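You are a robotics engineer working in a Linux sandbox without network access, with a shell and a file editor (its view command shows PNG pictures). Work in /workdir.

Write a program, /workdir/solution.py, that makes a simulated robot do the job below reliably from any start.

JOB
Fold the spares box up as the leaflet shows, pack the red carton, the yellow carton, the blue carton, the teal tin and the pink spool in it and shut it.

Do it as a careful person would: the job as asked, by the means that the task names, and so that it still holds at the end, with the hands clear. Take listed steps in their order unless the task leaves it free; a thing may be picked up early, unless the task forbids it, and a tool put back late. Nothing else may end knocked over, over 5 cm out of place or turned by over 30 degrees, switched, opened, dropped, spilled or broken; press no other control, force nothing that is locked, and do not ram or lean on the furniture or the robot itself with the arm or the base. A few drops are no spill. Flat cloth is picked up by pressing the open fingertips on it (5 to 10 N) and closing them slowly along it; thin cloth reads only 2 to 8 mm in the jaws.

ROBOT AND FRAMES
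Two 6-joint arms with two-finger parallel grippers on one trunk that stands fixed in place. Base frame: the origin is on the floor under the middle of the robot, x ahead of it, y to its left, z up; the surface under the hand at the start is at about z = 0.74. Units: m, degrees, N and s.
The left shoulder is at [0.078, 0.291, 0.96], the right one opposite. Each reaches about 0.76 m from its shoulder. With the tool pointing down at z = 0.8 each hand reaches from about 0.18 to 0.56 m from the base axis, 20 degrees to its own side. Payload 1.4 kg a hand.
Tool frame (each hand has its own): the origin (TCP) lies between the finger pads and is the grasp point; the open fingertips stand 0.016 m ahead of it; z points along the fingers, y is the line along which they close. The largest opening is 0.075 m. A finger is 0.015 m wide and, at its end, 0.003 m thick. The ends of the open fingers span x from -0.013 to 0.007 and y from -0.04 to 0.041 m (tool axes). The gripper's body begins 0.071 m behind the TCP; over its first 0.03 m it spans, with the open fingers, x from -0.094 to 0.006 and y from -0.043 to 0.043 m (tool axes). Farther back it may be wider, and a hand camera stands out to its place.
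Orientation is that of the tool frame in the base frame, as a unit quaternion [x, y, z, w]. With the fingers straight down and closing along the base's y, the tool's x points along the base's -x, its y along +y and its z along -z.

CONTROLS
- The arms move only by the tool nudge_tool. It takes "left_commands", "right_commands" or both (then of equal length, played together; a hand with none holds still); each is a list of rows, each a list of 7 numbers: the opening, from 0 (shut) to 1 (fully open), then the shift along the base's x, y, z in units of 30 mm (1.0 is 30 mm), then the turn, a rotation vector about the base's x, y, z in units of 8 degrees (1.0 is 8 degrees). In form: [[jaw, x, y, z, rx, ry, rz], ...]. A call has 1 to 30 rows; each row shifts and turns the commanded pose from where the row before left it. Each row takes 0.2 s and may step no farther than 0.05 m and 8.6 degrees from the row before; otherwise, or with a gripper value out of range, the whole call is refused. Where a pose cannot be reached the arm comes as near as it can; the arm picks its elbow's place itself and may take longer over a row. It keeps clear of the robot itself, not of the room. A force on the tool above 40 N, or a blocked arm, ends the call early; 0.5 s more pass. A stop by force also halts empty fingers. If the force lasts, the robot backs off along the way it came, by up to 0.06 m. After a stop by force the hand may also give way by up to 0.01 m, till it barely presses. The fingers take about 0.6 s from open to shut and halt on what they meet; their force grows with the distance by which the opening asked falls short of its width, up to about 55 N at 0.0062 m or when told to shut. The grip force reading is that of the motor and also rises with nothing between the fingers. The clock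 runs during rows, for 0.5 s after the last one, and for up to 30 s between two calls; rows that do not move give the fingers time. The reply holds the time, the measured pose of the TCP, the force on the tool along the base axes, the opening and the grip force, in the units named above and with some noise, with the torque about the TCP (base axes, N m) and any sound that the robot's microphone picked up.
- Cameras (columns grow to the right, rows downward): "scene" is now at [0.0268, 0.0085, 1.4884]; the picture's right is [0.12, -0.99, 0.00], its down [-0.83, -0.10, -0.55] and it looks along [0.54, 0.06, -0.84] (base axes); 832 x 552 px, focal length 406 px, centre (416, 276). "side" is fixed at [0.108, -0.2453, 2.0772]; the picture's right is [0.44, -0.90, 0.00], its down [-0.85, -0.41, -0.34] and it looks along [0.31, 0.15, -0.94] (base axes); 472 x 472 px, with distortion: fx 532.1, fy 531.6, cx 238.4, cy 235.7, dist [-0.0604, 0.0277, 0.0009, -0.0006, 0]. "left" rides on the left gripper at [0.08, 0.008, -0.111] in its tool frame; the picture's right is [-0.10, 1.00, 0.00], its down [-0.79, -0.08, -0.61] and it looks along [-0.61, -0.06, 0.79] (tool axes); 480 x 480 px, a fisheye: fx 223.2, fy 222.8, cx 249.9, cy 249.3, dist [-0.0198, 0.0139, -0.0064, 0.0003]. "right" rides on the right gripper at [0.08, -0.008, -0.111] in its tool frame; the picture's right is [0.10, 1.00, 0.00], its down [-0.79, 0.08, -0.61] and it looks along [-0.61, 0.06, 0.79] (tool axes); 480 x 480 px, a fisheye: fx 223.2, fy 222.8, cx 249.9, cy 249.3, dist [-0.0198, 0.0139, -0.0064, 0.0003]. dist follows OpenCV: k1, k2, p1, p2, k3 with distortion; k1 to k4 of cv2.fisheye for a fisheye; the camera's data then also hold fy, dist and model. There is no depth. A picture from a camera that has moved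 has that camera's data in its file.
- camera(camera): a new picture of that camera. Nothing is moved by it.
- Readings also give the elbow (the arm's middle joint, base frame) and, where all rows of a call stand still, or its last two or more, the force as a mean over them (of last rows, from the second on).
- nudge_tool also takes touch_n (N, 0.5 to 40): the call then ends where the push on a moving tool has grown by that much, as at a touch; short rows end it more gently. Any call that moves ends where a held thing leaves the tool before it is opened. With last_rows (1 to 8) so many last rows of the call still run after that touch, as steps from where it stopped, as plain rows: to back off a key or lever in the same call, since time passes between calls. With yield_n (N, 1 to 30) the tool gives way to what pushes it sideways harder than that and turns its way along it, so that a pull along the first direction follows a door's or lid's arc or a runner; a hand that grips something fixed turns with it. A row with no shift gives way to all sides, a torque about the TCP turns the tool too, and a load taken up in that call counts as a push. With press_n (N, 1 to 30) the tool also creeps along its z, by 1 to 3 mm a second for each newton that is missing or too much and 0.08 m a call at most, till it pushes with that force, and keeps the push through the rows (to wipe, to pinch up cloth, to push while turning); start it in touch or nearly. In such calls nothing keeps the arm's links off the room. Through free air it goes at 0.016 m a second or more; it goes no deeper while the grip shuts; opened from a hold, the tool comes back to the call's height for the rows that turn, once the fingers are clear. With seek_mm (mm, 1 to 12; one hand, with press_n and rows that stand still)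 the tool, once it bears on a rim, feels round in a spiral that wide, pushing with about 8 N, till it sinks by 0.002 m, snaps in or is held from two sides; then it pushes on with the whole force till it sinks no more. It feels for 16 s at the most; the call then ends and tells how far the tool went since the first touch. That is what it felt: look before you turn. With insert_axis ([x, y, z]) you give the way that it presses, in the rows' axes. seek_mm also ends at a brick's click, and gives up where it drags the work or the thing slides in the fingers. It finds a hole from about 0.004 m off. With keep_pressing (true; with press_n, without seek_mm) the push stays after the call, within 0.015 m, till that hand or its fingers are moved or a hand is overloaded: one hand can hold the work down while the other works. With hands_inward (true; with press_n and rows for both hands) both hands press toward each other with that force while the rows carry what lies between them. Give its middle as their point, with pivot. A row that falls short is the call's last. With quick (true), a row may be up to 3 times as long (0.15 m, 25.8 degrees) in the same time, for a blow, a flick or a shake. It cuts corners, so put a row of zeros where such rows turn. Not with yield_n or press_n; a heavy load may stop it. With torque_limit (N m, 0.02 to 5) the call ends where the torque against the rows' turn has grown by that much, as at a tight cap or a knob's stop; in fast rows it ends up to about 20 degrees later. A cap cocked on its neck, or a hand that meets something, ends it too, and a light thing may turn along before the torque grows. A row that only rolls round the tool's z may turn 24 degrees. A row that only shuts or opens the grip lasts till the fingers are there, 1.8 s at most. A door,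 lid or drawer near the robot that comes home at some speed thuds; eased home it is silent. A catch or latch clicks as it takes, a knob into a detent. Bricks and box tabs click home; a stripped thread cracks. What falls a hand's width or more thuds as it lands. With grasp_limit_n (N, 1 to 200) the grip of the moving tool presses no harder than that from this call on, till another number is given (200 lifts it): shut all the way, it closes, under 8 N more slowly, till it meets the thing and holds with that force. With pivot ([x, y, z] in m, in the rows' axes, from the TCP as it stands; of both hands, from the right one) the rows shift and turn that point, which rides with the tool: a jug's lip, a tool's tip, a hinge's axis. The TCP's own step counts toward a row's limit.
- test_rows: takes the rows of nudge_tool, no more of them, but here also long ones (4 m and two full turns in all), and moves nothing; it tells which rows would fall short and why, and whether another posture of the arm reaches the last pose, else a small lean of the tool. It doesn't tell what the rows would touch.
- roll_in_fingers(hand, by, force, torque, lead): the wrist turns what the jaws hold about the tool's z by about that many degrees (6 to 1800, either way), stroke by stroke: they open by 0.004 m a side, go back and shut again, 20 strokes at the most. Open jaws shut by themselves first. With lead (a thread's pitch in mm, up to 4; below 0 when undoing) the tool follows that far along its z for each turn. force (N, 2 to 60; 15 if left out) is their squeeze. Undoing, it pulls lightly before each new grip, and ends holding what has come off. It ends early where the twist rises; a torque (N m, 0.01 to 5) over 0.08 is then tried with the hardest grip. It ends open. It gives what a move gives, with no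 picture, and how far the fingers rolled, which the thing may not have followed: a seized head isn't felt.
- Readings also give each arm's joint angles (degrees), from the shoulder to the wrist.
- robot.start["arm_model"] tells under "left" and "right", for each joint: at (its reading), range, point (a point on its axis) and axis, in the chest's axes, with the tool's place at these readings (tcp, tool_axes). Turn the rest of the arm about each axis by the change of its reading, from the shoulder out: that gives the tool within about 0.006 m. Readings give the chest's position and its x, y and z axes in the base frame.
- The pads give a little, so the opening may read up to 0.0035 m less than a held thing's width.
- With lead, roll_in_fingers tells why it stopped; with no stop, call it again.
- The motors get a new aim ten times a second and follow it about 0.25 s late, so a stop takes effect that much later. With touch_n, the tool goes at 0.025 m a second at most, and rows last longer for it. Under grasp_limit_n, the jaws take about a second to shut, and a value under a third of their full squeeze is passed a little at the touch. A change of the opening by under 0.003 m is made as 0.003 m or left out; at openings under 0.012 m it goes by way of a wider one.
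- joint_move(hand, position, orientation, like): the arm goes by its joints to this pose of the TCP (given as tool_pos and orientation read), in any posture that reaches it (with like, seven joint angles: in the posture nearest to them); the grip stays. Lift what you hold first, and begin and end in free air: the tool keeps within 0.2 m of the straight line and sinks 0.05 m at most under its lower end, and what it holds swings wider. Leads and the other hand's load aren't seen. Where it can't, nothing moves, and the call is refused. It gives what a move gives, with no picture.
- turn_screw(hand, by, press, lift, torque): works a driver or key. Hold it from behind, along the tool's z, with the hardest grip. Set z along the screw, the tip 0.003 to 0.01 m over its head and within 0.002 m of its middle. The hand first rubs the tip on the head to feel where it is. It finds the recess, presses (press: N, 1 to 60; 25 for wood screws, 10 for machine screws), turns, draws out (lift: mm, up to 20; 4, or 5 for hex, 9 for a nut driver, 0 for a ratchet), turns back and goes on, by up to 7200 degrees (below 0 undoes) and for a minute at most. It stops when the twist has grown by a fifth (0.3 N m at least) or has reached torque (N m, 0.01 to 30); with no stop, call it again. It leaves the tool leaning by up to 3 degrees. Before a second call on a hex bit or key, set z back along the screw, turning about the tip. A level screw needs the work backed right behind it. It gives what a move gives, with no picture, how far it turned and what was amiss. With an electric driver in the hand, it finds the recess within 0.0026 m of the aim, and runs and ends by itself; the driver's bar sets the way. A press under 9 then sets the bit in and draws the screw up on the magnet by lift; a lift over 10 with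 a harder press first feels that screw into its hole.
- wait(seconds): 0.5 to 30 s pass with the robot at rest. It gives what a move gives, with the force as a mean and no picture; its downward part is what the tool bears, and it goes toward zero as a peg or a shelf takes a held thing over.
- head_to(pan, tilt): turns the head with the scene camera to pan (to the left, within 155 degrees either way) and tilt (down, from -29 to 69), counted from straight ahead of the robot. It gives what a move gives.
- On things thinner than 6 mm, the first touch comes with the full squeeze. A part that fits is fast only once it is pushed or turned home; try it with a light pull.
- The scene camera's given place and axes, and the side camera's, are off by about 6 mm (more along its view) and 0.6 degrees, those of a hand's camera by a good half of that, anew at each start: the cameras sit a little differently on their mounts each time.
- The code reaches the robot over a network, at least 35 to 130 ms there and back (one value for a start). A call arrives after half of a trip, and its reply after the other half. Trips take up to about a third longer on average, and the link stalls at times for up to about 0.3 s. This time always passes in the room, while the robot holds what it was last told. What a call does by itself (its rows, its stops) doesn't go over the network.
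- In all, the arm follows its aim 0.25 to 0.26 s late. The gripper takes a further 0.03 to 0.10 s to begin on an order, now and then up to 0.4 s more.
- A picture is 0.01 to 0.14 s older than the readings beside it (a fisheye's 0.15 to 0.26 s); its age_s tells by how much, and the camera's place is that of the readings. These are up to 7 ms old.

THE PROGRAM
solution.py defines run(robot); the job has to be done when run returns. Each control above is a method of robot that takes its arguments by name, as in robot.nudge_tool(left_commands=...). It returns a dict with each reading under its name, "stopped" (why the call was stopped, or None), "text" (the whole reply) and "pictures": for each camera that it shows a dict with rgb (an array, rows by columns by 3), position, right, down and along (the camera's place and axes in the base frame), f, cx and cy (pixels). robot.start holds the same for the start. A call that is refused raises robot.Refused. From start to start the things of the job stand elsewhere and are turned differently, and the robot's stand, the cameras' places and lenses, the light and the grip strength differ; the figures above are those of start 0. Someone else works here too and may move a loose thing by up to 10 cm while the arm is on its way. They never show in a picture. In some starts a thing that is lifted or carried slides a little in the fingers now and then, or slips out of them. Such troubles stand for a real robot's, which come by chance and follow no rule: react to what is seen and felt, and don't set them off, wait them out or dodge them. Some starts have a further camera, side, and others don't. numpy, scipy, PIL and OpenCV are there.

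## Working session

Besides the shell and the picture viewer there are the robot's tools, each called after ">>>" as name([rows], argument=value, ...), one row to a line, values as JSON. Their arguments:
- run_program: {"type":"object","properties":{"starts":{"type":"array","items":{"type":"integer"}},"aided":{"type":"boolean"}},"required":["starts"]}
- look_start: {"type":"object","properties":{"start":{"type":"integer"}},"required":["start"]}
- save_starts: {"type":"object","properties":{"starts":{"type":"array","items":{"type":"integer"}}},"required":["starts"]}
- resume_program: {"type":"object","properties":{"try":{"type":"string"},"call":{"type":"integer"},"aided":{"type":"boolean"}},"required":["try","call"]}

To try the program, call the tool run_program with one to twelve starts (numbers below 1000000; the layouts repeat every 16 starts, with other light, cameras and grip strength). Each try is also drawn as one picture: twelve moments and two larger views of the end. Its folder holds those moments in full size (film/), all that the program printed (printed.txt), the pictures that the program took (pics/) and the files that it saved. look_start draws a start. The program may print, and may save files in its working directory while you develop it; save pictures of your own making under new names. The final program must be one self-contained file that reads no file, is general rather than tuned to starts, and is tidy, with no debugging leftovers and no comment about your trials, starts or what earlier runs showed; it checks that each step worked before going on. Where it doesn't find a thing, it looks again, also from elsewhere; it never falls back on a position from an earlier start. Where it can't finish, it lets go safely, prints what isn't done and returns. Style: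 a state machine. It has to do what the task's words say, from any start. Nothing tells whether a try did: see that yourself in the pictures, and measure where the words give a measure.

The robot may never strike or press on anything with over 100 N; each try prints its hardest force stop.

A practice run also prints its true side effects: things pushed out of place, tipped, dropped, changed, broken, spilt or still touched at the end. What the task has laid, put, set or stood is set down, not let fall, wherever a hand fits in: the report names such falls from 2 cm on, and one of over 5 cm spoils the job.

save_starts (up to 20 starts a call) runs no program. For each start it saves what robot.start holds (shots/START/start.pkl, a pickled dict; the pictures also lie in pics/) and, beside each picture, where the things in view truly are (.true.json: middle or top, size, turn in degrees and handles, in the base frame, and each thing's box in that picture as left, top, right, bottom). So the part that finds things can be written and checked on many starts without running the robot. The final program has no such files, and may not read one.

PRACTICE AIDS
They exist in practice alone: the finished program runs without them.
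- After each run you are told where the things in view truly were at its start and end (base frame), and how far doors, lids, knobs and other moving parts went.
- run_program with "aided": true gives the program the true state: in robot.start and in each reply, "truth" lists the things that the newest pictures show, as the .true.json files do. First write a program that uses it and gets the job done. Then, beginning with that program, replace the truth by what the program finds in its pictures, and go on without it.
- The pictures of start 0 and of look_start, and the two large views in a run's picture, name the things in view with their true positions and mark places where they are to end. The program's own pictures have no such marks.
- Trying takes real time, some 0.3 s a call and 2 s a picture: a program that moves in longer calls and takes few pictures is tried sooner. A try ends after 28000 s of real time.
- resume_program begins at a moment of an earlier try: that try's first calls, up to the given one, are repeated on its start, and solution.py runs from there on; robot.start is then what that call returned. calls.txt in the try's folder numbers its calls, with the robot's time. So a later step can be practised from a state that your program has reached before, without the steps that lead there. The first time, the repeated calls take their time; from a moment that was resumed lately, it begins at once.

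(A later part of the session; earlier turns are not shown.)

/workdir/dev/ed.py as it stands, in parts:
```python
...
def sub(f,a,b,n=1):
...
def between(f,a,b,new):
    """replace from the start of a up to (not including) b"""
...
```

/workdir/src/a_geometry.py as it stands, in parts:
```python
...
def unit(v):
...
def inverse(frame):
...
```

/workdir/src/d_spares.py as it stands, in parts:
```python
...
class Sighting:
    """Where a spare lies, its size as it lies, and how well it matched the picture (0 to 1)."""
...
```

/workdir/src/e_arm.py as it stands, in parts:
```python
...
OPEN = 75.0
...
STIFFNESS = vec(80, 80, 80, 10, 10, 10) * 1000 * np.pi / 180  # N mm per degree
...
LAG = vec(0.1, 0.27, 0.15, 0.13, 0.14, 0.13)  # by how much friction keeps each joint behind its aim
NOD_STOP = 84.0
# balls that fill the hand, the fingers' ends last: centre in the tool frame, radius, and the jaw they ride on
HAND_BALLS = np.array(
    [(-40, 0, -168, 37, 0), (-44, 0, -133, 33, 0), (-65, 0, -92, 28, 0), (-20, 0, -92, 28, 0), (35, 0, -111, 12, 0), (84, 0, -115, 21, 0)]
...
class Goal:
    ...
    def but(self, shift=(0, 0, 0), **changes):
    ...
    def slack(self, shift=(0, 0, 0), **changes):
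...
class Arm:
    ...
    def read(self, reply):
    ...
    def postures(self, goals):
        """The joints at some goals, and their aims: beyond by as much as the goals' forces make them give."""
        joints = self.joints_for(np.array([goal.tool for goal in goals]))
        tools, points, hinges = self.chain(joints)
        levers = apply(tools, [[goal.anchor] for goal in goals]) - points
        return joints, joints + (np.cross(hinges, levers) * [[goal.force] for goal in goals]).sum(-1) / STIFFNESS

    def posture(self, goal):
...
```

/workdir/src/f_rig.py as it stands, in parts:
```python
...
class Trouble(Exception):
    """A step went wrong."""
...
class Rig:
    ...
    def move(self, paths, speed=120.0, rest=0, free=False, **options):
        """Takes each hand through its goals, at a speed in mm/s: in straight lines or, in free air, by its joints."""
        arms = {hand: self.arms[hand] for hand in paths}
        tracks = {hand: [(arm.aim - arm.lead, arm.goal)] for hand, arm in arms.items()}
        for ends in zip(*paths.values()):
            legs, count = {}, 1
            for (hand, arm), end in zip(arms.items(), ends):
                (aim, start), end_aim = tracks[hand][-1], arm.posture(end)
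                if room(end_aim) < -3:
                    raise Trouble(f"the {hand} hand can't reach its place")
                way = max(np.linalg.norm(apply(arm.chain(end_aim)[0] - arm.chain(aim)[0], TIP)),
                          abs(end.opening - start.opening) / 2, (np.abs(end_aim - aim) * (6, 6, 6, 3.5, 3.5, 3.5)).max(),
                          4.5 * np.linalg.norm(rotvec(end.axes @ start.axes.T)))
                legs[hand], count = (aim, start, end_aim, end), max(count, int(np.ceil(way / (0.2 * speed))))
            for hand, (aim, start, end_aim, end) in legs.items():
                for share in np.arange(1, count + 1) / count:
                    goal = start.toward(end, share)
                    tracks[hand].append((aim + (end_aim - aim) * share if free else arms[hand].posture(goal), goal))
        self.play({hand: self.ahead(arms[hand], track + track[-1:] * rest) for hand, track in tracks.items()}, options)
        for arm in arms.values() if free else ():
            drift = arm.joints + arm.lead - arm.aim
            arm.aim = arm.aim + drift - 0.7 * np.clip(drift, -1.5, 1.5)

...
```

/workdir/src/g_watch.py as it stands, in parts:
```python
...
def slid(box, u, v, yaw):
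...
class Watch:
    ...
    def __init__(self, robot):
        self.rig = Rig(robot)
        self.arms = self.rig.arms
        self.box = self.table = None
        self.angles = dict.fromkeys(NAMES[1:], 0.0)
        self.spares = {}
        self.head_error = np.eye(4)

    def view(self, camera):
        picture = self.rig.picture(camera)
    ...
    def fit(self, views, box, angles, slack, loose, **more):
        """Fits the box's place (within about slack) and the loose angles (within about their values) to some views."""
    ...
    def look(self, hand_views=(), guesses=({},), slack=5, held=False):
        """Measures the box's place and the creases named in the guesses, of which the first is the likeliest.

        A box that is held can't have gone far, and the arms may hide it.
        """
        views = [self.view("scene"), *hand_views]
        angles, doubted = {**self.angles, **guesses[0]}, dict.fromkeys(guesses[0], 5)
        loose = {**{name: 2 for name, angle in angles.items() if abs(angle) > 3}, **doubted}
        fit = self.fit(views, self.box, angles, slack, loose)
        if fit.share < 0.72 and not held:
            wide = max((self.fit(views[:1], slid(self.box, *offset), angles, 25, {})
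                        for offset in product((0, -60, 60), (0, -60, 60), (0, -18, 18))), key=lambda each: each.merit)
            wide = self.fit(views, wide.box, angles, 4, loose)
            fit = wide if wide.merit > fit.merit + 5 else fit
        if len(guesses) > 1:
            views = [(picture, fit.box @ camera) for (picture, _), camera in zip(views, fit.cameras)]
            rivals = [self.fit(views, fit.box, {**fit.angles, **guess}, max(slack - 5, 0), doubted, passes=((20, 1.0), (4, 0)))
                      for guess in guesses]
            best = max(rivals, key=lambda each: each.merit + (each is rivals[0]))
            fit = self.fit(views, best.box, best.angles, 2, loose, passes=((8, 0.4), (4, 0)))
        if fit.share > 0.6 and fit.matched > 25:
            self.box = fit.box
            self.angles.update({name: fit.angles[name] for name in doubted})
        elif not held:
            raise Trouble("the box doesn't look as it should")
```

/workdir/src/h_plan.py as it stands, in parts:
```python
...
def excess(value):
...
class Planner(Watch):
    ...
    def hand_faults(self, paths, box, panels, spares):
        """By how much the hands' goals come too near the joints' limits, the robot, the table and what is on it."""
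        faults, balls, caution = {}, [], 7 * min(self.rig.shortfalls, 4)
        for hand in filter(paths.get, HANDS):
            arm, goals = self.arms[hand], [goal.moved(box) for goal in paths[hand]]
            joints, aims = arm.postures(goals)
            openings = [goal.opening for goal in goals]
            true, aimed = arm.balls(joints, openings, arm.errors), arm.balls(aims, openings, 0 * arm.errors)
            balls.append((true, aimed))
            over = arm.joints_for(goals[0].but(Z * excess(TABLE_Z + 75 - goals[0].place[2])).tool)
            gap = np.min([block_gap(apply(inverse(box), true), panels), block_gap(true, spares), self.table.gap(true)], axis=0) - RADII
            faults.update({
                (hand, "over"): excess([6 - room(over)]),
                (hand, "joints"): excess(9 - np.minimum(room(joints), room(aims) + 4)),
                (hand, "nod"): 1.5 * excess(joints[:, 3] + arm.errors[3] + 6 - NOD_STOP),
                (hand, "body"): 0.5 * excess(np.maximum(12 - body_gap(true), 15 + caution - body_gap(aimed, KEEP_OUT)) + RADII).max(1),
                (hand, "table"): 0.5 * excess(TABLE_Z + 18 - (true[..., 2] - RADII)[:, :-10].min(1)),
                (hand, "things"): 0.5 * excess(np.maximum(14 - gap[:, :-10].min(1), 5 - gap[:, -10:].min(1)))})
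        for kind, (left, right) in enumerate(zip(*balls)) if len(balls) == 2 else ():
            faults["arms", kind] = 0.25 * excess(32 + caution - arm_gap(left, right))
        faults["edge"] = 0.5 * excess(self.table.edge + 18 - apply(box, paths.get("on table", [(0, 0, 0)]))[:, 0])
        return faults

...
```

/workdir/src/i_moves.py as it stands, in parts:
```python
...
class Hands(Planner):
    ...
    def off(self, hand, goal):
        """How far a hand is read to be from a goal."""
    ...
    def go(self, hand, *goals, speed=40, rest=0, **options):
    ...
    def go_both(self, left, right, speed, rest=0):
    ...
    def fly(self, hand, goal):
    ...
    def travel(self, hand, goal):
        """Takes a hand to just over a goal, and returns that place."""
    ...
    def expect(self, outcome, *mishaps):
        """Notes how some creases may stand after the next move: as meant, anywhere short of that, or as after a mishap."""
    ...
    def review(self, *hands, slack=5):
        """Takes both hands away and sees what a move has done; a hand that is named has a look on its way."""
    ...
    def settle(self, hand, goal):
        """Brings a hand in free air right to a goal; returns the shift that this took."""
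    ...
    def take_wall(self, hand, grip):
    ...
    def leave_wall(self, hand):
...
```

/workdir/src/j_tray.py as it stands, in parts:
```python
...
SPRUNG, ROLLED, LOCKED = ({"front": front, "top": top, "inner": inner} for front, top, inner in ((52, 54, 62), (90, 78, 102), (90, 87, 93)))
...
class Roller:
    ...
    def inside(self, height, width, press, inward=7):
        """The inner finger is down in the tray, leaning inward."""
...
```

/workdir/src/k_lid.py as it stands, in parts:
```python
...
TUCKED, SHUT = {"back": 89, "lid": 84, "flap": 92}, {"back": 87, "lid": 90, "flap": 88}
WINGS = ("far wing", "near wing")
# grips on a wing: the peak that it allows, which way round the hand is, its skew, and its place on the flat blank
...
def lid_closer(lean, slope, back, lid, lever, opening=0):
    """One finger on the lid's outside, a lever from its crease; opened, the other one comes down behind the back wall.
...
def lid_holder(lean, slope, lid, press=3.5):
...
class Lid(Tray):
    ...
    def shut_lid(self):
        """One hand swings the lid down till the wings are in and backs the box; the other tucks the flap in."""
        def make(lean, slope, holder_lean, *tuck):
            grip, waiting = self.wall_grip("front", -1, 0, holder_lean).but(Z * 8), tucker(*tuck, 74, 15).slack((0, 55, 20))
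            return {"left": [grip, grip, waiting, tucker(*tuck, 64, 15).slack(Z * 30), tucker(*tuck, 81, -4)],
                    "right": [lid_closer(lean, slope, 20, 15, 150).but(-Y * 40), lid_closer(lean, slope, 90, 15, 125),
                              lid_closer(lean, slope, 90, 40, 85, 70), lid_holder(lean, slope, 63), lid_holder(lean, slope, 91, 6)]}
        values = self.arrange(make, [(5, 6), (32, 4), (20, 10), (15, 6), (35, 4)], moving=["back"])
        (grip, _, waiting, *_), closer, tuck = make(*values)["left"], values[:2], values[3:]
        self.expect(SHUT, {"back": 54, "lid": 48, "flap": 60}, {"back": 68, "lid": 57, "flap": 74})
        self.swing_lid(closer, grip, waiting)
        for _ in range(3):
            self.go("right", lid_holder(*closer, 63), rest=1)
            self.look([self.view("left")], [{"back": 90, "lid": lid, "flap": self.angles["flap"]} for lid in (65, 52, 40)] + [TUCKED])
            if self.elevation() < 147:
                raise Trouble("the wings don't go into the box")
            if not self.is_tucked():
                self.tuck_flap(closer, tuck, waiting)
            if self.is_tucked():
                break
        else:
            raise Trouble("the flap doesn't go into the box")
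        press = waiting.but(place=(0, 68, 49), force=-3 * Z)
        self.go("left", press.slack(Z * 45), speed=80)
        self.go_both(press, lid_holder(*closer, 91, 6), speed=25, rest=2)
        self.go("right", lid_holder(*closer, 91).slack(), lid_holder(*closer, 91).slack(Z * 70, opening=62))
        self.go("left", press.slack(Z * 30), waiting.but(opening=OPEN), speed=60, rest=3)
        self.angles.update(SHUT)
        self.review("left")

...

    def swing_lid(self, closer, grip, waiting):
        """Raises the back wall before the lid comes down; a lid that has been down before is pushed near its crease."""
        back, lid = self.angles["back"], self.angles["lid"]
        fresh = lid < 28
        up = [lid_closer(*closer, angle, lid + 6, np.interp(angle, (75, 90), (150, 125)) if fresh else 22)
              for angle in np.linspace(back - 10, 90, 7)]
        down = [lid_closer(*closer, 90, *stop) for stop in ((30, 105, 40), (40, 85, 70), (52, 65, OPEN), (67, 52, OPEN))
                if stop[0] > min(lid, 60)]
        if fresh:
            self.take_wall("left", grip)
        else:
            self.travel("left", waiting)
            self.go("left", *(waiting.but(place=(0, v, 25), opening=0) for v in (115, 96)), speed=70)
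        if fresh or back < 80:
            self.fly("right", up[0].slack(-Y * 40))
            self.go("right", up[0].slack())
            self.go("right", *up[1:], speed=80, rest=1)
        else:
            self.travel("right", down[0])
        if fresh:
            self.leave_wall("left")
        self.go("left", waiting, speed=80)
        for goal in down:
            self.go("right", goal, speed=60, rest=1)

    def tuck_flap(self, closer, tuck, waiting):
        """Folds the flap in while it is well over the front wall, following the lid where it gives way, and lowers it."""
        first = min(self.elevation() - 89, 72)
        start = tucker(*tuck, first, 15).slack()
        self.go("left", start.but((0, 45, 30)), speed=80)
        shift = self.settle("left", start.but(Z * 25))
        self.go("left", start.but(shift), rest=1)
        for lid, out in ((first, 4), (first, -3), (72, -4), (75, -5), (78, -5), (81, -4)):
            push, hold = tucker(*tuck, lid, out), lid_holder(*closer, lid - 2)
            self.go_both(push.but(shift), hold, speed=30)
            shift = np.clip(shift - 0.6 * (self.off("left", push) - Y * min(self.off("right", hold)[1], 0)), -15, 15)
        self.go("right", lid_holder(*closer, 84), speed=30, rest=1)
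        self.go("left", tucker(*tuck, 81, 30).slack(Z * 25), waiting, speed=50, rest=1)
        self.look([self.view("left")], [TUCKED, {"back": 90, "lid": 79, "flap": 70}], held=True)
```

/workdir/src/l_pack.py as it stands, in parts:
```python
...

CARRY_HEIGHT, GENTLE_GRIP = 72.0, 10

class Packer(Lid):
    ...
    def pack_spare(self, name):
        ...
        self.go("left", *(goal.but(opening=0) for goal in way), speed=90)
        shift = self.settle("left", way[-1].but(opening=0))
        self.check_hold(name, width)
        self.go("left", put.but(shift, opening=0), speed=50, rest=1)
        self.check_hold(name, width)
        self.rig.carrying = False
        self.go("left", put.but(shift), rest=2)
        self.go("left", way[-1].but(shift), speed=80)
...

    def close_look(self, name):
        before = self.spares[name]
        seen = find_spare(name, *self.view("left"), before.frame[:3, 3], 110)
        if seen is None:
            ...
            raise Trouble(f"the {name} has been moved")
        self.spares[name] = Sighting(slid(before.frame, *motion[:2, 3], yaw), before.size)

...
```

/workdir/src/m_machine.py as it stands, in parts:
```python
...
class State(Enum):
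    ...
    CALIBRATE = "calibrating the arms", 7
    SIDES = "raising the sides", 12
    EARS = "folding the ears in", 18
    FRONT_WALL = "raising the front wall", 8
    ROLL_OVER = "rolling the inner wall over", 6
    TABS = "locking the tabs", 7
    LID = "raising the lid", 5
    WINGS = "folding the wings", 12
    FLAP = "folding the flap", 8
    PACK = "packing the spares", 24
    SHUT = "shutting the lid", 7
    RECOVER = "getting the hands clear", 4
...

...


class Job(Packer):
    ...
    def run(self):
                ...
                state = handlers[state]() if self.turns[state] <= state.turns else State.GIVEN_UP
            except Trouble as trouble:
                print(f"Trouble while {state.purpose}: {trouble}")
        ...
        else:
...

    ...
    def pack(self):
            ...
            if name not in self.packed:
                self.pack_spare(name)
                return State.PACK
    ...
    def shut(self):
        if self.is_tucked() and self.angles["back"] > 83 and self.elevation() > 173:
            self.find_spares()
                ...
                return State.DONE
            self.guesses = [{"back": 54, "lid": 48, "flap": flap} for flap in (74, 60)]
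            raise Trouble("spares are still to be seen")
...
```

```bash
cd /workdir && grep -h "L\[0 68 49\]" runs/08[01]_*/log.txt runs/07[89]_*/log.txt | sed 's/^ *//;s/shut_lid+..//' | cut -c1-130; cat dev/ed.py; cat dev/fake.py | head -70
```

```text
981  L[0 68 49]off[-7 6 -1]F[-2 4 9] R[0 -43 51]off[-1 0 -1]F[-2 -3 7] Fl=88 L=92 BW=90
743  L[0 68 49]off[-5 9 -1]F[-2 4 9] R[0 -43 51]off[-4 0 0]F[0 -2 7] Fl=87 L=93 BW=89 BEn=90 BEf=90
743  L[0 68 49]off[-5 10 -1]F[-2 5 8] R[0 -43 51]off[-5 -1 -1]F[0 -3 7] Fl=88 L=92
1006  L[0 68 49]off[-6 8 1]F[-2 5 10] R[0 -43 51]off[-4 0 1]F[-1 -4 10] Fl=90 L=91 BW=90
745  L[0 68 49]off[-2 36 -23]F[0 5 -1] R[0 -43 51]off[-1 -6 2]F[-1 -6 9] Fl=109 L=91 BEn=89 BW=87 BEf=89
764  L[0 68 49]off[5 17 19]F[-3 7 12] R[0 -43 51]off[-4 -1 11]F[-2 -5 14] L=81
782  L[0 68 49]off[-3 3 10]F[-2 2 7] R[0 -43 51]off[0 11 34]F[-2 -5 24] Fl=19 L=88 BW=90
800  L[0 68 49]off[-4 2 8]F[-3 3 7] R[0 -43 51]off[1 12 34]F[-2 -4 22] Fl=8 L=88 BW=90
835  L[0 68 49]off[-4 2 7]F[-3 3 7] R[0 -43 51]off[0 11 34]F[-3 -8 25] Fl=6 L=88 BW=90
704  L[0 68 49]off[-7 9 -1]F[-1 3 8] R[0 -43 51]off[-1 0 -1]F[-1 -3 8] Fl=88 L=92
753  L[0 68 49]off[-6 42 5]F[-2 19 26] R[0 -43 51]off[-1 0 11]F[0 -5 12] Fl=124 L=73 FW=91 BW=85 box=[335 -102 9]
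787  L[0 68 49]off[-4 9 -1]F[-2 5 8] R[0 -43 51]off[-1 0 -1]F[0 -4 8] Fl=88 L=92
739  L[0 68 49]off[-7 9 -2]F[-2 4 7] R[0 -43 51]off[-4 1 -2]F[-1 -1 6] Fl=88 L=93 BW=90 box=[382 -79 8]
816  L[0 68 49]off[-7 5 -1]F[-2 3 7] R[0 -43 51]off[-2 0 -1]F[-1 -2 7] Fl=88 L=92
709  L[0 68 49]off[-6 5 -1]F[0 1 6] R[0 -43 51]off[-4 -2 -2]F[0 -3 8] Fl=88 L=92 BW=90 BEf=90
import glob
def sub(f,a,b,n=1):
    p=glob.glob(f'/workdir/src/{f}*')[0]; s=open(p).read()
    assert s.count(a)>=1,('missing',a[:60]); assert n==0 or s.count(a)==n,('count',s.count(a),a[:60])
    open(p,'w').write(s.replace(a,b))
def between(f,a,b,new):
    """replace from the start of a up to (not including) b"""
    p=glob.glob(f'/workdir/src/{f}*')[0]; s=open(p).read(); i=s.index(a); k=s.index(b,i+1) if b else len(s)
    open(p,'w').write(s[:i]+new+s[k:])
# kinematic dry run of the planning: fake.py LAYOUT...
exec(open('/workdir/dev/off.py').read())
class Fake:
    class Refused(Exception): pass
    def __init__(s,n):
        s.start=pickle.load(open(f'/workdir/shots/{n}/start.pkl','rb')); s.T=pickle.load(open(f'/workdir/shots/{n}/T.pkl','rb'))
        s.r={k:v for k,v in s.start.items() if k!='pictures'}; s.r.update(text='',stopped=None); s.r.pop('truth',0)
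    def nudge_tool(s,**k):
        for h in HANDS:
            for row in k.get(h+'_commands',[]):
                s.r[h+'_tool_pos']=np.array(s.r[h+'_tool_pos'])+.03*np.array(row[1:4])
                s.r[h+'_orientation']=(Rotation.from_rotvec(8*np.array(row[4:]),degrees=True)*Rotation.from_quat(s.r[h+'_orientation'])).as_quat()
                s.r[h+'_grip_width']=max(.002,row[0]*.075)+.007*(11<k.get('grasp_limit_n',0)<15); s.r[h+'_grip_force']=10; s.r['time_s']+=.2
        s.r['time_s']+=.7; return dict(s.r)
def fr(t): return pose(turn(Z*(t['yaw']+180)),(*1000*np.array(t['centre'][:2]),TABLE_Z))
def ffb(j):
    T=j.rig.robot.T; j.box=fr(T['spares box']); t=j.table=object.__new__(Table); t.edge=j.box[0,3]-220; t.left=j.box[1,3]+440; t.right=j.box[1,3]-170
    t.distance=j.box[0,3]+200-(40+4.*np.indices(Table.SIZE)[0]); y=-800+4.*np.indices(Table.SIZE)[1]; e=excess(abs(y-j.box[1,3])-210)
    t.distance=np.where(e>0,np.hypot(excess(t.distance),e),t.distance)
    j.spares={n:Sighting(fr(T[n]),s.size) for n,s in SPARES.items()}
Job.find_flat_box=ffb
def fsp(j):
    if j.elevation()>150: j.spares={}; return
    for n in j.packed: j.spares[n]=Sighting(slid(j.box,*SPARES[n].slot[:2],90),SPARES[n].size)
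Job.find_spares=fsp; Job.view=Job.close_look=Job.check_hold=lambda *a:None
Job.look=lambda j,v=(),g=({},),s=0,held=0:j.angles.update(g[0])
def fcal(j,h,s): j.arms[h].errors=RND.normal(0,.6,18)*Arm.ERROR_SPREAD; return True
Job.calibrate=fcal
_off=Job.off
Job.off=lambda j,h,g:_off(j,h,g)*(sys._getframe(1).f_code.co_name!="heave")
_pt=Job.press_tabs
def pt(j): _pt(j); j.rig.clicks=2
Job.press_tabs=pt
def checkpoint(j): pickle.dump(dict(n=0,T={},job=plain({k:v for k,v in vars(j).items() if k not in('rig','turns')}),rig={}),open(f'/tmp/off/ck_{n}_{j.stage.name}.pkl','wb')) if (n,j.stage) not in SEEN and not SEEN.add((n,j.stage)) else 0
SEEN=set()
def rec(j): raise Halt
Job.recover=rec
@patch(Planner)
def route(self,old,hand,goal):
    t=time.process_time(); r=old(hand,goal); t=time.process_time()-t
    if t>1: log('  slow route %.1f'%t,sys._getframe(3).f_code.co_name,sys._getframe(4).f_code.co_name)
    return r
for n in map(int,sys.argv[1:]):
    RND=np.random.default_rng(n); LOG=open(f'/tmp/off/fake{n}.txt','w'); DEV.n=0; t0=time.process_time()
    def log(*a): print(*a,file=LOG,flush=True)
    j=DEV.job=Job(Fake(n))
    try: j.run()
    except Halt: pass
    print(n,I(fr(j.rig.robot.T['spares box'])[:2,3]),j.stage.name,'calls',DEV.n,'t=%.0f cpu %.0f'%(DEV.t,time.process_time()-t0),flush=True)
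```

```bash
cd /workdir && cat > /tmp/e1.py <<'EOF'
exec(open('/workdir/dev/ed.py').read())
sub('f_','np.clip(drift, -1.5, 1.5)','np.clip(drift, -0.6, 0.6)')
between('k_','        self.expect(SHUT, {"back": 54','    def swing_lid','''        self.expect(SHUT, *SPRUNG)
        self.swing_lid(closer, grip, waiting)
        self.angles["back"] = 90
        for _ in range(3):
            self.go("right", lid_holder(*closer, 65), rest=1)
            self.look([self.view("left")], [{"lid": lid} for lid in (62, 78, 50, 40)], slack=8)
            if self.angles["lid"] < 48:
                raise Trouble("the wings don't go into the box")
            if self.tuck_flap(closer, tuck, waiting) and self.press_lid(closer, waiting):
                break
        else:
            raise Trouble("the flap doesn't go into the box")
        self.angles.update(SHUT)
        self.review("left")

    def elevation(self):
        return self.angles["back"] + self.angles["lid"]

    def is_tucked(self):
        return self.elevation() > 166 and self.elevation() + self.angles["flap"] > 257

''')
between('k_','    def swing_lid','    def tuck_flap','''    def swing_lid(self, closer, grip, waiting):
        """Raises the back wall before the lid comes down; a lid whose crease has begun to give is pushed near to it."""
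        back, lid = self.angles["back"], self.angles["lid"]
        fresh = lid < 18
        up = [lid_closer(*closer, angle, lid + 6, np.interp(angle, (75, 90), (150, 125)) if fresh else 22)
              for angle in np.linspace(back - 10, 90, 7)]
        stops = [(30, 105, 40), (40, 85, 70), (52, 65, OPEN)] if fresh else [(60, 36, 40)] * int(back < 80)
        down = [lid_closer(*closer, 90, *stop) for stop in (*stops, (67, 52, OPEN))]
        if fresh:
            self.take_wall("left", grip)
        else:
            self.travel("left", waiting)
            self.go("left", *(waiting.but(place=(0, v, 25), opening=0) for v in (115, 96)), speed=70)
        if stops:
            self.fly("right", up[0].slack(-Y * 40))
            self.go("right", up[0].slack())
            self.go("right", *up[1:], speed=80, rest=1)
        else:
            self.travel("right", down[0])
        if fresh:
            if self.off("right", up[-1])[2] > 10:
                raise Trouble("the back wall doesn't come up")
            self.leave_wall("left")
            self.go("left", waiting, speed=80)
        for goal in down:
            self.go("right", goal, speed=60, rest=1)
        self.go("left", waiting, speed=80)

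''')
between('k_','        self.look([self.view("left")], [TUCKED, {"back": 90','','''        self.look([self.view("left")], [TUCKED, {"back": 90, "lid": 79, "flap": 70}, {"back": 90, "lid": 84, "flap": 48}], held=True)
        return self.is_tucked()

    def press_lid(self, closer, waiting):
        """Presses the lid home at both ends; tells whether it went down as far as it should."""
        press = waiting.but(place=(0, 68, 49), force=-3 * Z)
        self.go("left", press.slack(Z * 60), speed=80)
        self.go_both(press, lid_holder(*closer, 91, 6), speed=30, rest=2)
        home = np.linalg.norm(self.off("left", press) * (0, 0.25, 1)) < 5.5
        if home:
            self.go("right", lid_holder(*closer, 91).slack(), lid_holder(*closer, 91).slack(Z * 70, opening=62))
        self.go("left", press.slack(self.off("left", press) + Z * 30), waiting.but(opening=OPEN), speed=60, rest=3)
        return home


''')
sub('k_','"""Folds the flap in while it is well over the front wall, following the lid where it gives way, and lowers it."""','"""Folds the flap in while it is well over the front wall and lowers the lid; tells whether the flap is inside."""')
sub('k_','lid_holder(lean, slope, 63)','lid_holder(lean, slope, 65)')
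sub('k_','WINGS = (','''SPRUNG = [dict(zip(SHUT, angles)) for angles in ((54, 48, 60), (68, 57, 74), (84, 64, 45))]  # how a loose lid may spring back
WINGS = (''')
# the look's quality
sub('g_','self.head_error = np.eye(4)\n','self.head_error = np.eye(4)\n        self.likeness = 0  # the share of the box\'s edges that the last look found where they belong\n')
sub('g_','        if fit.share > 0.6 and fit.matched > 25:','        self.likeness = fit.share\n        if fit.share > 0.6 and fit.matched > 25:')
sub('m_','self.elevation() > 173:','self.elevation() > 173 and self.likeness > 0.8:')
sub('m_','self.guesses = [{"back": 54, "lid": 48, "flap": flap} for flap in (74, 60)]','self.guesses = SPRUNG')
sub('m_','except Trouble as trouble:','except (Trouble, ValueError) as trouble:')
for a,b in (('sides", 12','sides", 18'),('ears in", 18','ears in", 22'),('front wall", 8','front wall", 12'),('wall over", 6','wall over", 9'),('tabs", 7','tabs", 9'),('raising the lid", 5','raising the lid", 7'),('wings", 12','wings", 14'),('flap", 8','flap", 10'),('spares", 24','spares", 26'),('shutting the lid", 7','shutting the lid", 8')): sub('m_',a,b)
# cap of the aim's offset
sub('e_','''        return joints, joints + (np.cross(hinges, levers) * [[goal.force] for goal in goals]).sum(-1) / STIFFNESS
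''','''        sweeps = np.cross(hinges, levers)
        give = (sweeps * [[goal.force] for goal in goals]).sum(-1) / STIFFNESS
        beyond = np.linalg.norm((sweeps * np.radians(give)[..., None]).sum(1), axis=1, keepdims=True)
        return joints, joints + give / np.maximum(beyond / FARTHEST_AIM, 1)
''')
sub('e_','NOD_STOP = 84.0\n','NOD_STOP = 84.0\nFARTHEST_AIM = 215.0  # an arm that trails its aim by much more counts as blocked\n')
sub('h_','''                (hand, "body"):''','''                (hand, "give"): 0.1 * excess(np.linalg.norm(aimed[:, -1] - true[:, -1], axis=1) - 0.8 * FARTHEST_AIM),
                (hand, "body"):''')
# packing
sub('l_','= 72.0, 10','= 88.0, 10')
sub('l_','''        shift = self.settle("left", way[-1].but(opening=0))
''','''        if np.linalg.norm(self.off("left", way[-1])) > 10:
            raise Trouble(f"the {name} has met something on its way")
        shift = self.settle("left", way[-1].but(opening=0))
''')
sub('l_','''        self.rig.carrying = False
        self.go("left", put''','''        if self.off("left", put)[2] > 7:
            raise Trouble(f"the {name} doesn't go down into its place")
        self.rig.carrying = False
        self.go("left", put''')
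sub('l_','''        self.spares[name] = Sighting(slid(before.frame, *motion[:2, 3], yaw), before.size)''','''        across = unit((inverse(before.frame) @ self.arms["left"].tool)[:2, 1])
        self.spares[name] = Sighting(slid(before.frame, *across * (across @ motion[:2, 3]), yaw), before.size)''')
sub('l_','''    def close_look(self, name):
''','''    def close_look(self, name):
        """Checks that a spare is still in its place, and centres it between the fingers."""
''')
EOF
python3 /tmp/e1.py && grep -h "pack_spare+1[6-9]\|pack_spare+2[0-1]" runs/081_*/log.txt | awk '{k=$2; match($0,/off\[[^]]*\]/); split(substr($0,RSTART+4,RLENGTH-5),o," "); n=sqrt(o[1]^2+o[2]^2+o[3]^2); h[k" n"int(n)" z"o[3]]++} END{for(k in h) printf "%s:%d\n",k,h[k]}' | sort | sed 's/pack_spare//' | tr '\n' ' '; cat src/j_tray.py
```

```text
+16 n1 z-1:5 +16 n1 z0:7 +16 n2 z-1:8 +16 n2 z-2:2 +16 n2 z0:2 +16 n22 z-5:1 +16 n225 z0:1 +16 n243 z1:1 +16 n3 z-2:3 +16 n3 z-3:3 +16 n3 z0:1 +16 n4 z-3:1 +16 n4 z-4:3 +16 n5 z-3:1 +16 n5 z-4:2 +16 n5 z-5:5 +16 n6 z-4:2 +16 n6 z-5:1 +16 n6 z-6:1 +16 n7 z-6:1 +19 n1 z-1:6 +19 n1 z0:5 +19 n1 z1:5 +19 n2 z-1:1 +19 n2 z-2:2 +19 n2 z0:1 +19 n2 z1:1 +19 n2 z2:5 +19 n3 z-1:1 +19 n3 z-2:2 +19 n3 z-3:2 +19 n3 z0:1 +19 n4 z-3:2 +19 n47 z45:1 +19 n5 z-3:2 +19 n5 z-4:5 +19 n5 z-5:2 +19 n6 z-5:1 +19 n7 z-7:1 # ---------------------------------------------------------------- folding the tray

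WALL, FRONT_STRIP = 49.0, 102.5
SIDE_STANDS = {"near side": (10, 50, 35), "far side": (-20, -50, 5)}  # where along a side the right hand lifts; where the left holds
EARS = {"far back ear": (0, 120), "near back ear": (0, 120), "far front ear": (-50, 170), "near front ear": (50, 170)}
SPRUNG, ROLLED, LOCKED = ({"front": front, "top": top, "inner": inner} for front, top, inner in ((52, 54, 62), (90, 78, 102), (90, 87, 93)))


def set_after(peak):
    """The angle to which a crease springs back from a peak."""
    return 0.62 * (min(peak, 161) - 15.5)


def pincher(panel, inset, sign, lean, along, tilt, width, press=22, pull=0, squeeze=0):
    """One fingertip presses the card inside a panel's crease; the other is a width away, toward the panel's edge."""
    axes = turn(panel.axis * tilt) @ upright(wrap(bearing(-sign * panel.outward) - 90), lean * panel.axis)
    place = panel.hinge + along * panel.axis - (inset + 2.7) * panel.outward + Z * (1.5 + 6 * abs(sin(lean)))
    return Goal(place, axes, width - squeeze, jaw(sign, width + 5.4), -Z * press - panel.outward * pull)


class Lifter:
    """A sloping finger under a panel's edge; called with an angle, it gives the goal that holds the panel there."""

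    def __init__(self, name, rest, sign, along, slope, lean):
        panel = PANELS[name]
        self.out, self.rest, self.sign, self.slope = panel.outward, rest, sign, slope
        self.crease = panel.hinge + np.abs(panel.axis) * along
        self.axes = turn(-panel.axis * slope) @ upright(wrap(bearing(sign * self.out) - 90), lean * panel.axis)

    def ray(self, angle):
        return self.out * cos(angle) + Z * sin(angle)

    def underside(self, angle, radius):
        return self.crease + radius * self.ray(angle) - CARD / 2 * self.ray(angle + 90)

    @property
    def start(self):
        return self(self.rest).slack(9 * self.out)


class SideLifter(Lifter):
    LEVER = 0.72 * WALL

    def __call__(self, angle):
        place, edge = self.underside(angle, self.LEVER), self.underside(angle, WALL)
        if angle < 90 - self.slope:
            height = min(self.LEVER, WALL * sin(angle) - min(WALL * sin(self.rest) - 1, 10))
            place = edge - self.ray(90 - self.slope) * (edge[2] - height) / cos(self.slope)
        wedge = -self.out * np.interp(angle, (30, 55), (9, 6)) + Z * np.interp(angle - self.rest, (0, 10, 38), (0, 4, 1))
        push = self.ray(angle + 90) * np.interp(angle, (135, 145, 165), (6.5, 14, 25))
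        strain = np.interp(angle - self.rest, (0, 35), (np.interp(self.rest, (20, 40), (1, 0.2)), 1))
        return Goal(place, self.axes, 45, jaw(self.sign, 45), strain * (wedge + (push - wedge) * np.interp(angle, (55, 90), (0, 1))))


class FrontLifter(Lifter):
    def __call__(self, angle):
        overlap = np.interp(angle, (50, 80), (min(10, FRONT_STRIP * sin(self.rest)), 14))
        place = self.underside(angle, FRONT_STRIP) - overlap * self.ray(max(angle, 90 - self.slope))
        wedge = -self.out * np.interp(angle, (15, 45, 80), (6, 3, 0))
        push = self.ray(angle + 90) * np.interp(angle - self.rest, (0, 15), (0, 2.4))
        return Goal(place, self.axes, 30, jaw(self.sign, 30), wedge + push)


def ear_grip(name, side, ear, flip, pitch, opening=0):
    """A grip from above on the faces of an ear, at some angles of the ear and its side."""
    panel = PANELS[name]
    out = PANELS[panel.parent].outward
    grip = face_grip(panel.hinge, turn(Z * pitch) @ -out, flip, opening)
    lever, depth = (45, 17) if grip.axes[:, 0] @ panel.outward > 0 else (34, 24)
    return grip.but(out * (149.5 - depth) + panel.outward * lever).moved(panel_frames({panel.parent: side, name: ear})[name])


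class Roller:
    """Open jaws astride the front wall: the inner finger rolls the inner wall over, the outer one backs the front wall."""

    def __init__(self, angles, sign, along, slope, lean):
        self.front, self.top, self.begun = angles["front"], angles["top"], angles["top"] + angles["inner"]
        self.sign, self.along, self.slope, self.axes = sign, along, slope, upright(90 - 90 * sign, -lean * X)

    def tipping(self, front, curl):
        """The inner finger pushes the inner wall, which is curled over by some angle."""
        top = min(90, self.top + 0.6 * (curl - self.begun))
        inner = panel_frames({"front": front, "top": top, "inner": curl - top})["inner"]
        lever = np.interp(curl, (55, 100), (28, 18))
        place = apply(inner, (self.along, 147.5 + lever, 0)) if front + curl >= 90 else apply(inner, (self.along, 194, 0)) - 18.5 * Z
        width = 44 if curl < 90 else 95 - place[1]
        force = inner[:3, 2] * np.interp(curl - self.begun, (0, 10, 25), (0, 4, 10))
        force[1] = -3 if curl > 90 else min(force[1], -3 * (curl > self.begun))
        return Goal(place, turn(-X * self.slope) @ self.axes, width, jaw(-self.sign, width + np.interp(curl, (80, 100), (5.4, 0))), force)

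    def backing(self, front, tilt, push, width=38):
        """The outer finger pushes the front wall itself."""
        goal = Goal((self.along, 93, 41), turn(-X * tilt) @ self.axes, width, jaw(self.sign, width), -push * Y)
        return goal.moved(about(PANELS["front"].hinge, X * (front - 90)))

    def inside(self, height, width, press, inward=7):
        """The inner finger is down in the tray, leaning inward."""
        return Goal((self.along, 93 - width + 42 * sin(inward), height), turn(X * inward) @ self.axes, width,
                    jaw(-self.sign, width), (0, -3, -press))

    def over(self):
        """The way by which the front wall comes upright and the inner wall level."""
        if self.begun > 60:
            way = [self.backing(front, 17, push) for front, push in np.linspace((self.front, 0), (90, 6), 6)]
            return [way[0].back(40), way[0].but(Y * 8), *way, self.backing(90, 17, 5, 24)]
        return ([self.tipping(self.front, self.begun)]
                + [self.tipping(front, self.begun + 10) for front in np.linspace(self.front, 88, 7)[3:]]
                + [self.tipping(90, max(curl, self.begun + 10)) for curl in (40, 55, 70, 85, 100)])


class Tray(Hands):
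    """The leaflet's folds up to the locked front wall."""

    def pinch(self, name, length, inset, tilt):
        """Bends a flat panel up a little by a grip between its edge and the card behind its crease.

        Returns how far the hand had tilted when it last had the edge.
        """
        panel, arm, rest = PANELS[name], self.arms["right"], max(0, self.angles[name])
        span = inset + length * cos(rest) + 1.5 * sin(rest)
        level = -atan(CARD, span) - 0.7 if rest < 12 else 0

        def make(*values):
            goals = [pincher(panel, inset, *values, level, OPEN), pincher(panel, inset, *values, tilt, 35)]
            return {"right": goals, "on table": [goals[0].place + span * panel.outward]}
        values = self.arrange(make, [(0, 9), (0, 10)], SIGNS, [name])

        def at(*state, **more):
            return pincher(panel, inset, *values, *state, **more)
        start = at(level, span + 12).slack(-5 * panel.outward)
        ready = start.but(Z * (9 + length * sin(rest)))
        self.travel("right", start)
        self.go("right", ready, speed=70, rest=2)
        self.confirm("right")
        shift = self.settle("right", ready) * (1, 1, 0) - 1.5 * Z
        self.go("right", start.but(shift), at(level, span).slack(shift), at(level, span), speed=30)
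        self.go("right", at(level, span, pull=2, squeeze=8), rest=6, grasp_limit_n=12)
        held = 0
        for angle in [*range(4, tilt - 3, 7), tilt]:
            self.go("right", at(angle, arm.width - 1, pull=3, squeeze=7), grasp_limit_n=13 + angle / 70)
            if arm.grip < 2.5:
                break
            held = angle
        self.go("right", at(0.6 * angle, OPEN, press=16), speed=50, rest=1, grasp_limit_n=FULL_GRIP)
        self.go("right", at(0.4 * angle, OPEN).slack(), at(0, OPEN).slack(Z * 70), speed=70, rest=1)
        return held

    def heave(self, hand, lifter, holder, peak):
        """Pushes a panel over to a peak angle and lets it spring back, while the other hand holds the card down."""
        start = lifter.start
        self.hold_down(other(hand), holder)
        self.travel(hand, start)
        self.go(hand, start.but(Z * 15), speed=60, rest=2)
        self.confirm(hand)
        self.go(hand, start.but(Z * 15), start.but(Z * 6))
        level = Z * (self.feel_table(hand, start.but(-Z * start.place[2])) if start.place[2] < 5 else 0)

        def at(angle, effort=1.0):
            goal = lifter(angle)
            return goal.but(level * np.interp(angle, (60, 120), (1, 0.5)), force=effort * goal.force)
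        angles = np.arange(peak, lifter.rest + 4, -12)[::-1]
        self.go(hand, start.but(level), at(lifter.rest, 0), at(lifter.rest), rest=1)
        self.go(hand, *map(at, np.linspace(lifter.rest, max(lifter.rest + 4, 28), 4)), speed=35)
        if self.off(hand, self.here(hand)) @ lifter.out < -28:
            raise Trouble("the finger hasn't got under the card")
        shift = self.trace(hand, map(at, angles[(angles > 32) & (angles < 138)]))
        self.go(hand, *(at(angle).but(shift) for angle in np.linspace(min(peak, 138), peak, 4)), speed=35, rest=2)
        self.go(hand, *map(at, np.linspace(peak, set_after(peak) - 15, 6), (0.8, 0.6, 0.4, 0.2, 0, 0)), speed=60)

    def start_side(self, name):
        self.expect({name: 9})
        held = self.pinch(name, WALL, 8, 25)
        self.review("right")
        return held > 15 or self.angles[name] > 5

    def sweep_side(self, name):
        rest, (along, hold_u, hold_v), peak = max(self.angles[name], 5), SIDE_STANDS[name], 166

        def both(hand, sign, aside, slope, lean, u, v, yaw, holder_lean):
            mirror = 1 if hand == "right" else -1
            lifter = SideLifter(name, rest, sign, mirror * along + aside, slope, lean)
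            return hand, lifter, presser(hold_u + u, mirror * hold_v + aside + v, mirror * yaw, holder_lean, 4 * lifter.out - 22 * Z)

        def make(*values):
            hand, lifter, holder = both(*values)
            return {hand: [lifter.start, lifter(rest), lifter(90), lifter(peak), lifter(80).slack(Z * 45)], other(hand): [holder],
                    "on table": [lifter.start.place]}
        hand, lifter, holder = both(*self.arrange(
            make, [(0, 25), (14, 4), (0, 15), (0, 25), (0, 25), (-50, 40), (15, 20)], product(HANDS, (1, -1)), [name]))
        self.expect({name: 91, **dict.fromkeys(family([name]) - {name}, -41)},
                    *({name: angle, **dict.fromkeys(family([name]) - {name}, 0)} for angle in (30, 50, 70)))
        self.heave(hand, lifter, holder, peak)
        self.review(hand)

    def fold_ear(self, name):
        side, rest, (u, v) = PANELS[name].parent, self.angles[name], EARS[name]

        def grips(flip, pitch, angles, opening=0):
            return [ear_grip(name, np.interp(angle - rest, (0, 40), (self.angles[side], 89)), angle, flip, pitch, opening)
                    for angle in angles]

        def make(flip, whole, part, pitch, *hold):
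            goals = grips(flip, pitch, np.linspace(rest, 163 if whole else part, 5), 20)
            return {"right": goals + [goal.but(Z * 36) for goal in goals[:3:2]], "left": [presser(*hold, -16 * Z)],
                    "toll": 0 if whole else 2.5}
        flip, whole, part, pitch, *hold = self.arrange(
            make, [(70, 10), (0, 12), (u, 25), (v, 12), (-45, 40), (15, 20)], product((1, -1), {True, rest > 12}), [side])
        peak = 163 if whole else part
        self.hold_down("left", presser(*hold, -16 * Z))
        start, end = grips(flip, pitch, (rest, set_after(peak - 5)), 36)
        self.fly("right", start.back(38))
        self.confirm("right")
        self.expect({name: set_after(peak - 8), side: self.angles[side]})
        self.go("right", start.back(38), start, speed=70)
        self.close_on_card("right", start)
        self.go("right", *grips(flip, pitch, np.linspace(rest, peak, 12)), speed=90, rest=2)
        self.go("right", *grips(flip, pitch, np.linspace(peak, set_after(peak - 5), 6)), speed=90)
        self.leave_card("right")
        self.review("right")

    def front_slope(self):
        """The angle at which the end of the front wall's strip stands from its foot."""
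        _, out, up = apply(panel_frames(self.angles)["inner"], (0, 194, 1.5)) - PANELS["front"].hinge
        return atan(up, out)

    def start_front(self):
        self.expect({"inner": 12})
        held = self.pinch("inner", 46.5, 5, 40)
        self.review("right")
        return held > 20 or self.angles["inner"] > 7

    def lift_front(self):
        rest, peak = max(self.front_slope(), 4), 98

        def both(sign, along, slope, lean, *hold):
            return FrontLifter("front", rest, sign, along, slope, lean), presser(*hold, 4 * Y - 20 * Z)

        def make(*values):
            lifter, holder = both(*values)
            return {"left": [lifter.start, lifter(rest), lifter(50), lifter(peak)], "right": [holder]}
        values = self.arrange(make, [(0, 12), (18, 6), (0, 8), (0, 25), (-30, 25), (45, 40), (20, 20)], SIGNS, ["front"])
        self.expect({"front": set_after(peak - 15), "inner": self.angles["inner"]})
        self.heave("left", *both(*values), peak)
        self.go("left", self.here("left").but(Y * 15), speed=60)
        self.review("left")

    def roll_over(self):
        """Rolls the inner wall over the ears.

        A hard push close to the wall's top sets the crease there. The jaws then close at the inner wall's very foot,
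        as higher up they would wedge it on the floor.
        """
        def both(sign, along, slope, lean, *hold):
            return Roller(self.angles, sign, along, slope, lean), presser(*hold, 3 * Y - 17 * Z)

        def make(*values):
            roller, holder = both(*values)
            over = roller.over()
            return {"left": [over[0].but((0, 12, 30)), *over[::3], roller.inside(5, 34, 8), roller.inside(6, 14, 2)], "right": [holder]}
        roller, holder = both(*self.arrange(
            make, [(0, 12), (0, 4), (0, 15), (0, 25), (-50, 25), (45, 40), (20, 20)], SIGNS, ["front"]))
        over, inside = roller.over(), roller.inside
        self.hold_down("right", holder)
        self.travel("left", over[0].slack(Y * 12))
        self.confirm("left")
        self.expect(ROLLED, SPRUNG, {**SPRUNG, "inner": 25}, {**SPRUNG, "top": 20, "inner": 20})
        self.go("left", over[0].slack(Y * 12), *over[:5], speed=50)
        self.go("left", *over[5:], speed=30)
        self.go("left", inside(50, 23, 8, 0), inside(38, 23, 18, 0), speed=35, rest=1)
        self.go("left", inside(28, 28, 7, 0), inside(14, 34, 6, 0), speed=35)
        for height, width in ((7, 35), (4, 37), (2, 39)):
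            self.sink("left", inside(height, width, 6))
            self.go("left", inside(height + 1, 26, 3), inside(height + 1, 13, 2), speed=25, rest=2)
            if self.arms["left"].width < 16:
                break
        shut = inside(8, 10, 3).but(opening=12, anchor=jaw(-roller.sign, 10), force=-3 * Z)
        self.go_both(shut, holder.slack(Z * 12), speed=60)
        self.park("right")
        self.squeeze_home("left", shut)

    def squeeze_home(self, hand, grip):
        """Squeezes the foot of the inner wall home, then eases the grip under a push, so that the tabs sink into their slots."""
        self.go(hand, grip.but(opening=0, force=-8 * Z), speed=30, rest=5)
        self.go(hand, grip.but(opening=0, force=-22 * Z), speed=30, rest=2)
        for squeeze in (20, 13, 8):
            if self.rig.clicks < 2:
                self.go(hand, grip.but(-4 * Z, opening=0, force=-22 * Z), rest=4, grasp_limit_n=squeeze)
        self.go(hand, grip.slack(opening=30), rest=2)
        self.review(hand)

    def seat_tabs(self):
        def grip(yaw, lean, slope, v, z, opening):
            return Goal((0, v, z), turn(X * slope) @ upright(yaw, -lean * X), opening)

        def make(hand, *posture):
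            return {hand: [grip(*posture, 0, 78, 12, 60), grip(*posture, 7, 91, 8, 0).but(force=-22 * Z)]}
        hand, *posture = self.arrange(make, [(8, 8)], product(HANDS, (0, 180)), ["front", "near front ear", "far front ear"])
        self.travel(hand, grip(*posture, 0, 78, 60, 60))
        self.confirm(hand)
        self.expect(ROLLED, SPRUNG)
        self.go(hand, grip(*posture, 0, 78, 60, 60), grip(*posture, 3, 78, 12, 60), speed=50, rest=1)
        self.go(hand, grip(*posture, 7, 90, 12, 12), speed=30)
        self.squeeze_home(hand, grip(*posture, 7, 91, 12, 0))

    def press_tabs(self):
        def tip(yaw, lean):
            return Goal((0, 87, 53), upright(yaw, -lean * X))
        hand, *posture = self.arrange(lambda hand, *posture: {hand: [tip(*posture).but(force=-20 * Z)]},
                                      [(8, 8)], product(HANDS, (90, -90)), ["front"])
        self.travel(hand, tip(*posture).but(opening=30))
        self.confirm(hand)
        goal = tip(*posture).but(self.settle(hand, tip(*posture).but(Z * 12)))
        self.expect(LOCKED, SPRUNG)
        self.go(hand, goal, goal.but(force=-21 * Z), rest=3)
        self.go(hand, goal, goal.but(Z * 30, opening=60), speed=70)
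        self.review(hand)
```

```bash
cd /workdir && cat > /tmp/e2.py <<'EOF'
exec(open('/workdir/dev/ed.py').read())
sub('k_','SPRUNG','AJAR',0); sub('m_','SPRUNG','AJAR',0)
sub('l_','np.linalg.norm(self.off("left", way[-1])) > 10','np.linalg.norm(self.off("left", way[-1])[:2]) > 8')
EOF
python3 /tmp/e2.py; grep -h "heave+15" runs/08*/log.txt runs/07[6-9]*/log.txt | sed 's/.*heave+15 //;s/ F\[.*//' | awk '{gsub(/[\[\]]/," "); gsub(/off/,""); if ($3>140) print "front", $6; else print "side", ($2>0?$5:-$5)}' | sort -k1,1 -k2,2n | uniq -c | awk '{printf "%s %s:%s  ",$2,$3,$1}'
```

```text
front -31:1  front -29:1  front -27:3  front -26:2  front -25:3  front -23:3  front -20:1  front -19:2  front -18:1  front -17:1  front -16:2  front -15:2  side -79:1  side -63:1  side -62:1  side -61:1  side -11:1  side -9:4  side -8:5  side -7:4  side -6:5  side -5:11  side -4:4  side -3:1  side -2:3  
```

```bash
cd /workdir && grep -n "lifter.out < -" src/j_tray.py; grep -c AJAR src/k_lid.py src/m_machine.py; sed -i 's/@ lifter.out < -28/@ lifter.out < -45/' src/j_tray.py && sed -i 's/sys._getframe(1).f_code.co_name!="heave"/sys._getframe(1).f_code.co_name not in("heave","press_lid","swing_lid")/' dev/fake.py && sed -i 's/^Job.look=lambda j,v=(),g=({},),s=0,held=0:j.angles.update(g\[0\])/Job.look=lambda j,v=(),g=({},),slack=0,held=0:(j.angles.update(g[0]),setattr(j,"likeness",1))/' dev/fake.py && ./mk.py && cat dev/fakeall.sh && timeout 560 dev/fakeall.sh 5 12
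```

```text
164:        if self.off(hand, self.here(hand)) @ lifter.out < -28:
src/k_lid.py:2
src/m_machine.py:1
#!/bin/bash
cd /workdir; L=${@:-0 1 2 3 4 5 6 7 8 9 10 11 12 13 14 15}
echo $L | tr ' ' '\n' | xargs -P2 -I{} sh -c 'python3 dev/fake.py {} 2>&1 | tail -2 | cut -c1-200 | tr "\n" " "; echo' | sort -n
The box is folded, packed and shut. 12 [499 -279] SHUT calls 524 t=1551 cpu 225 
The box is folded, packed and shut. 5 [452 -274] SHUT calls 485 t=1405 cpu 170 
```

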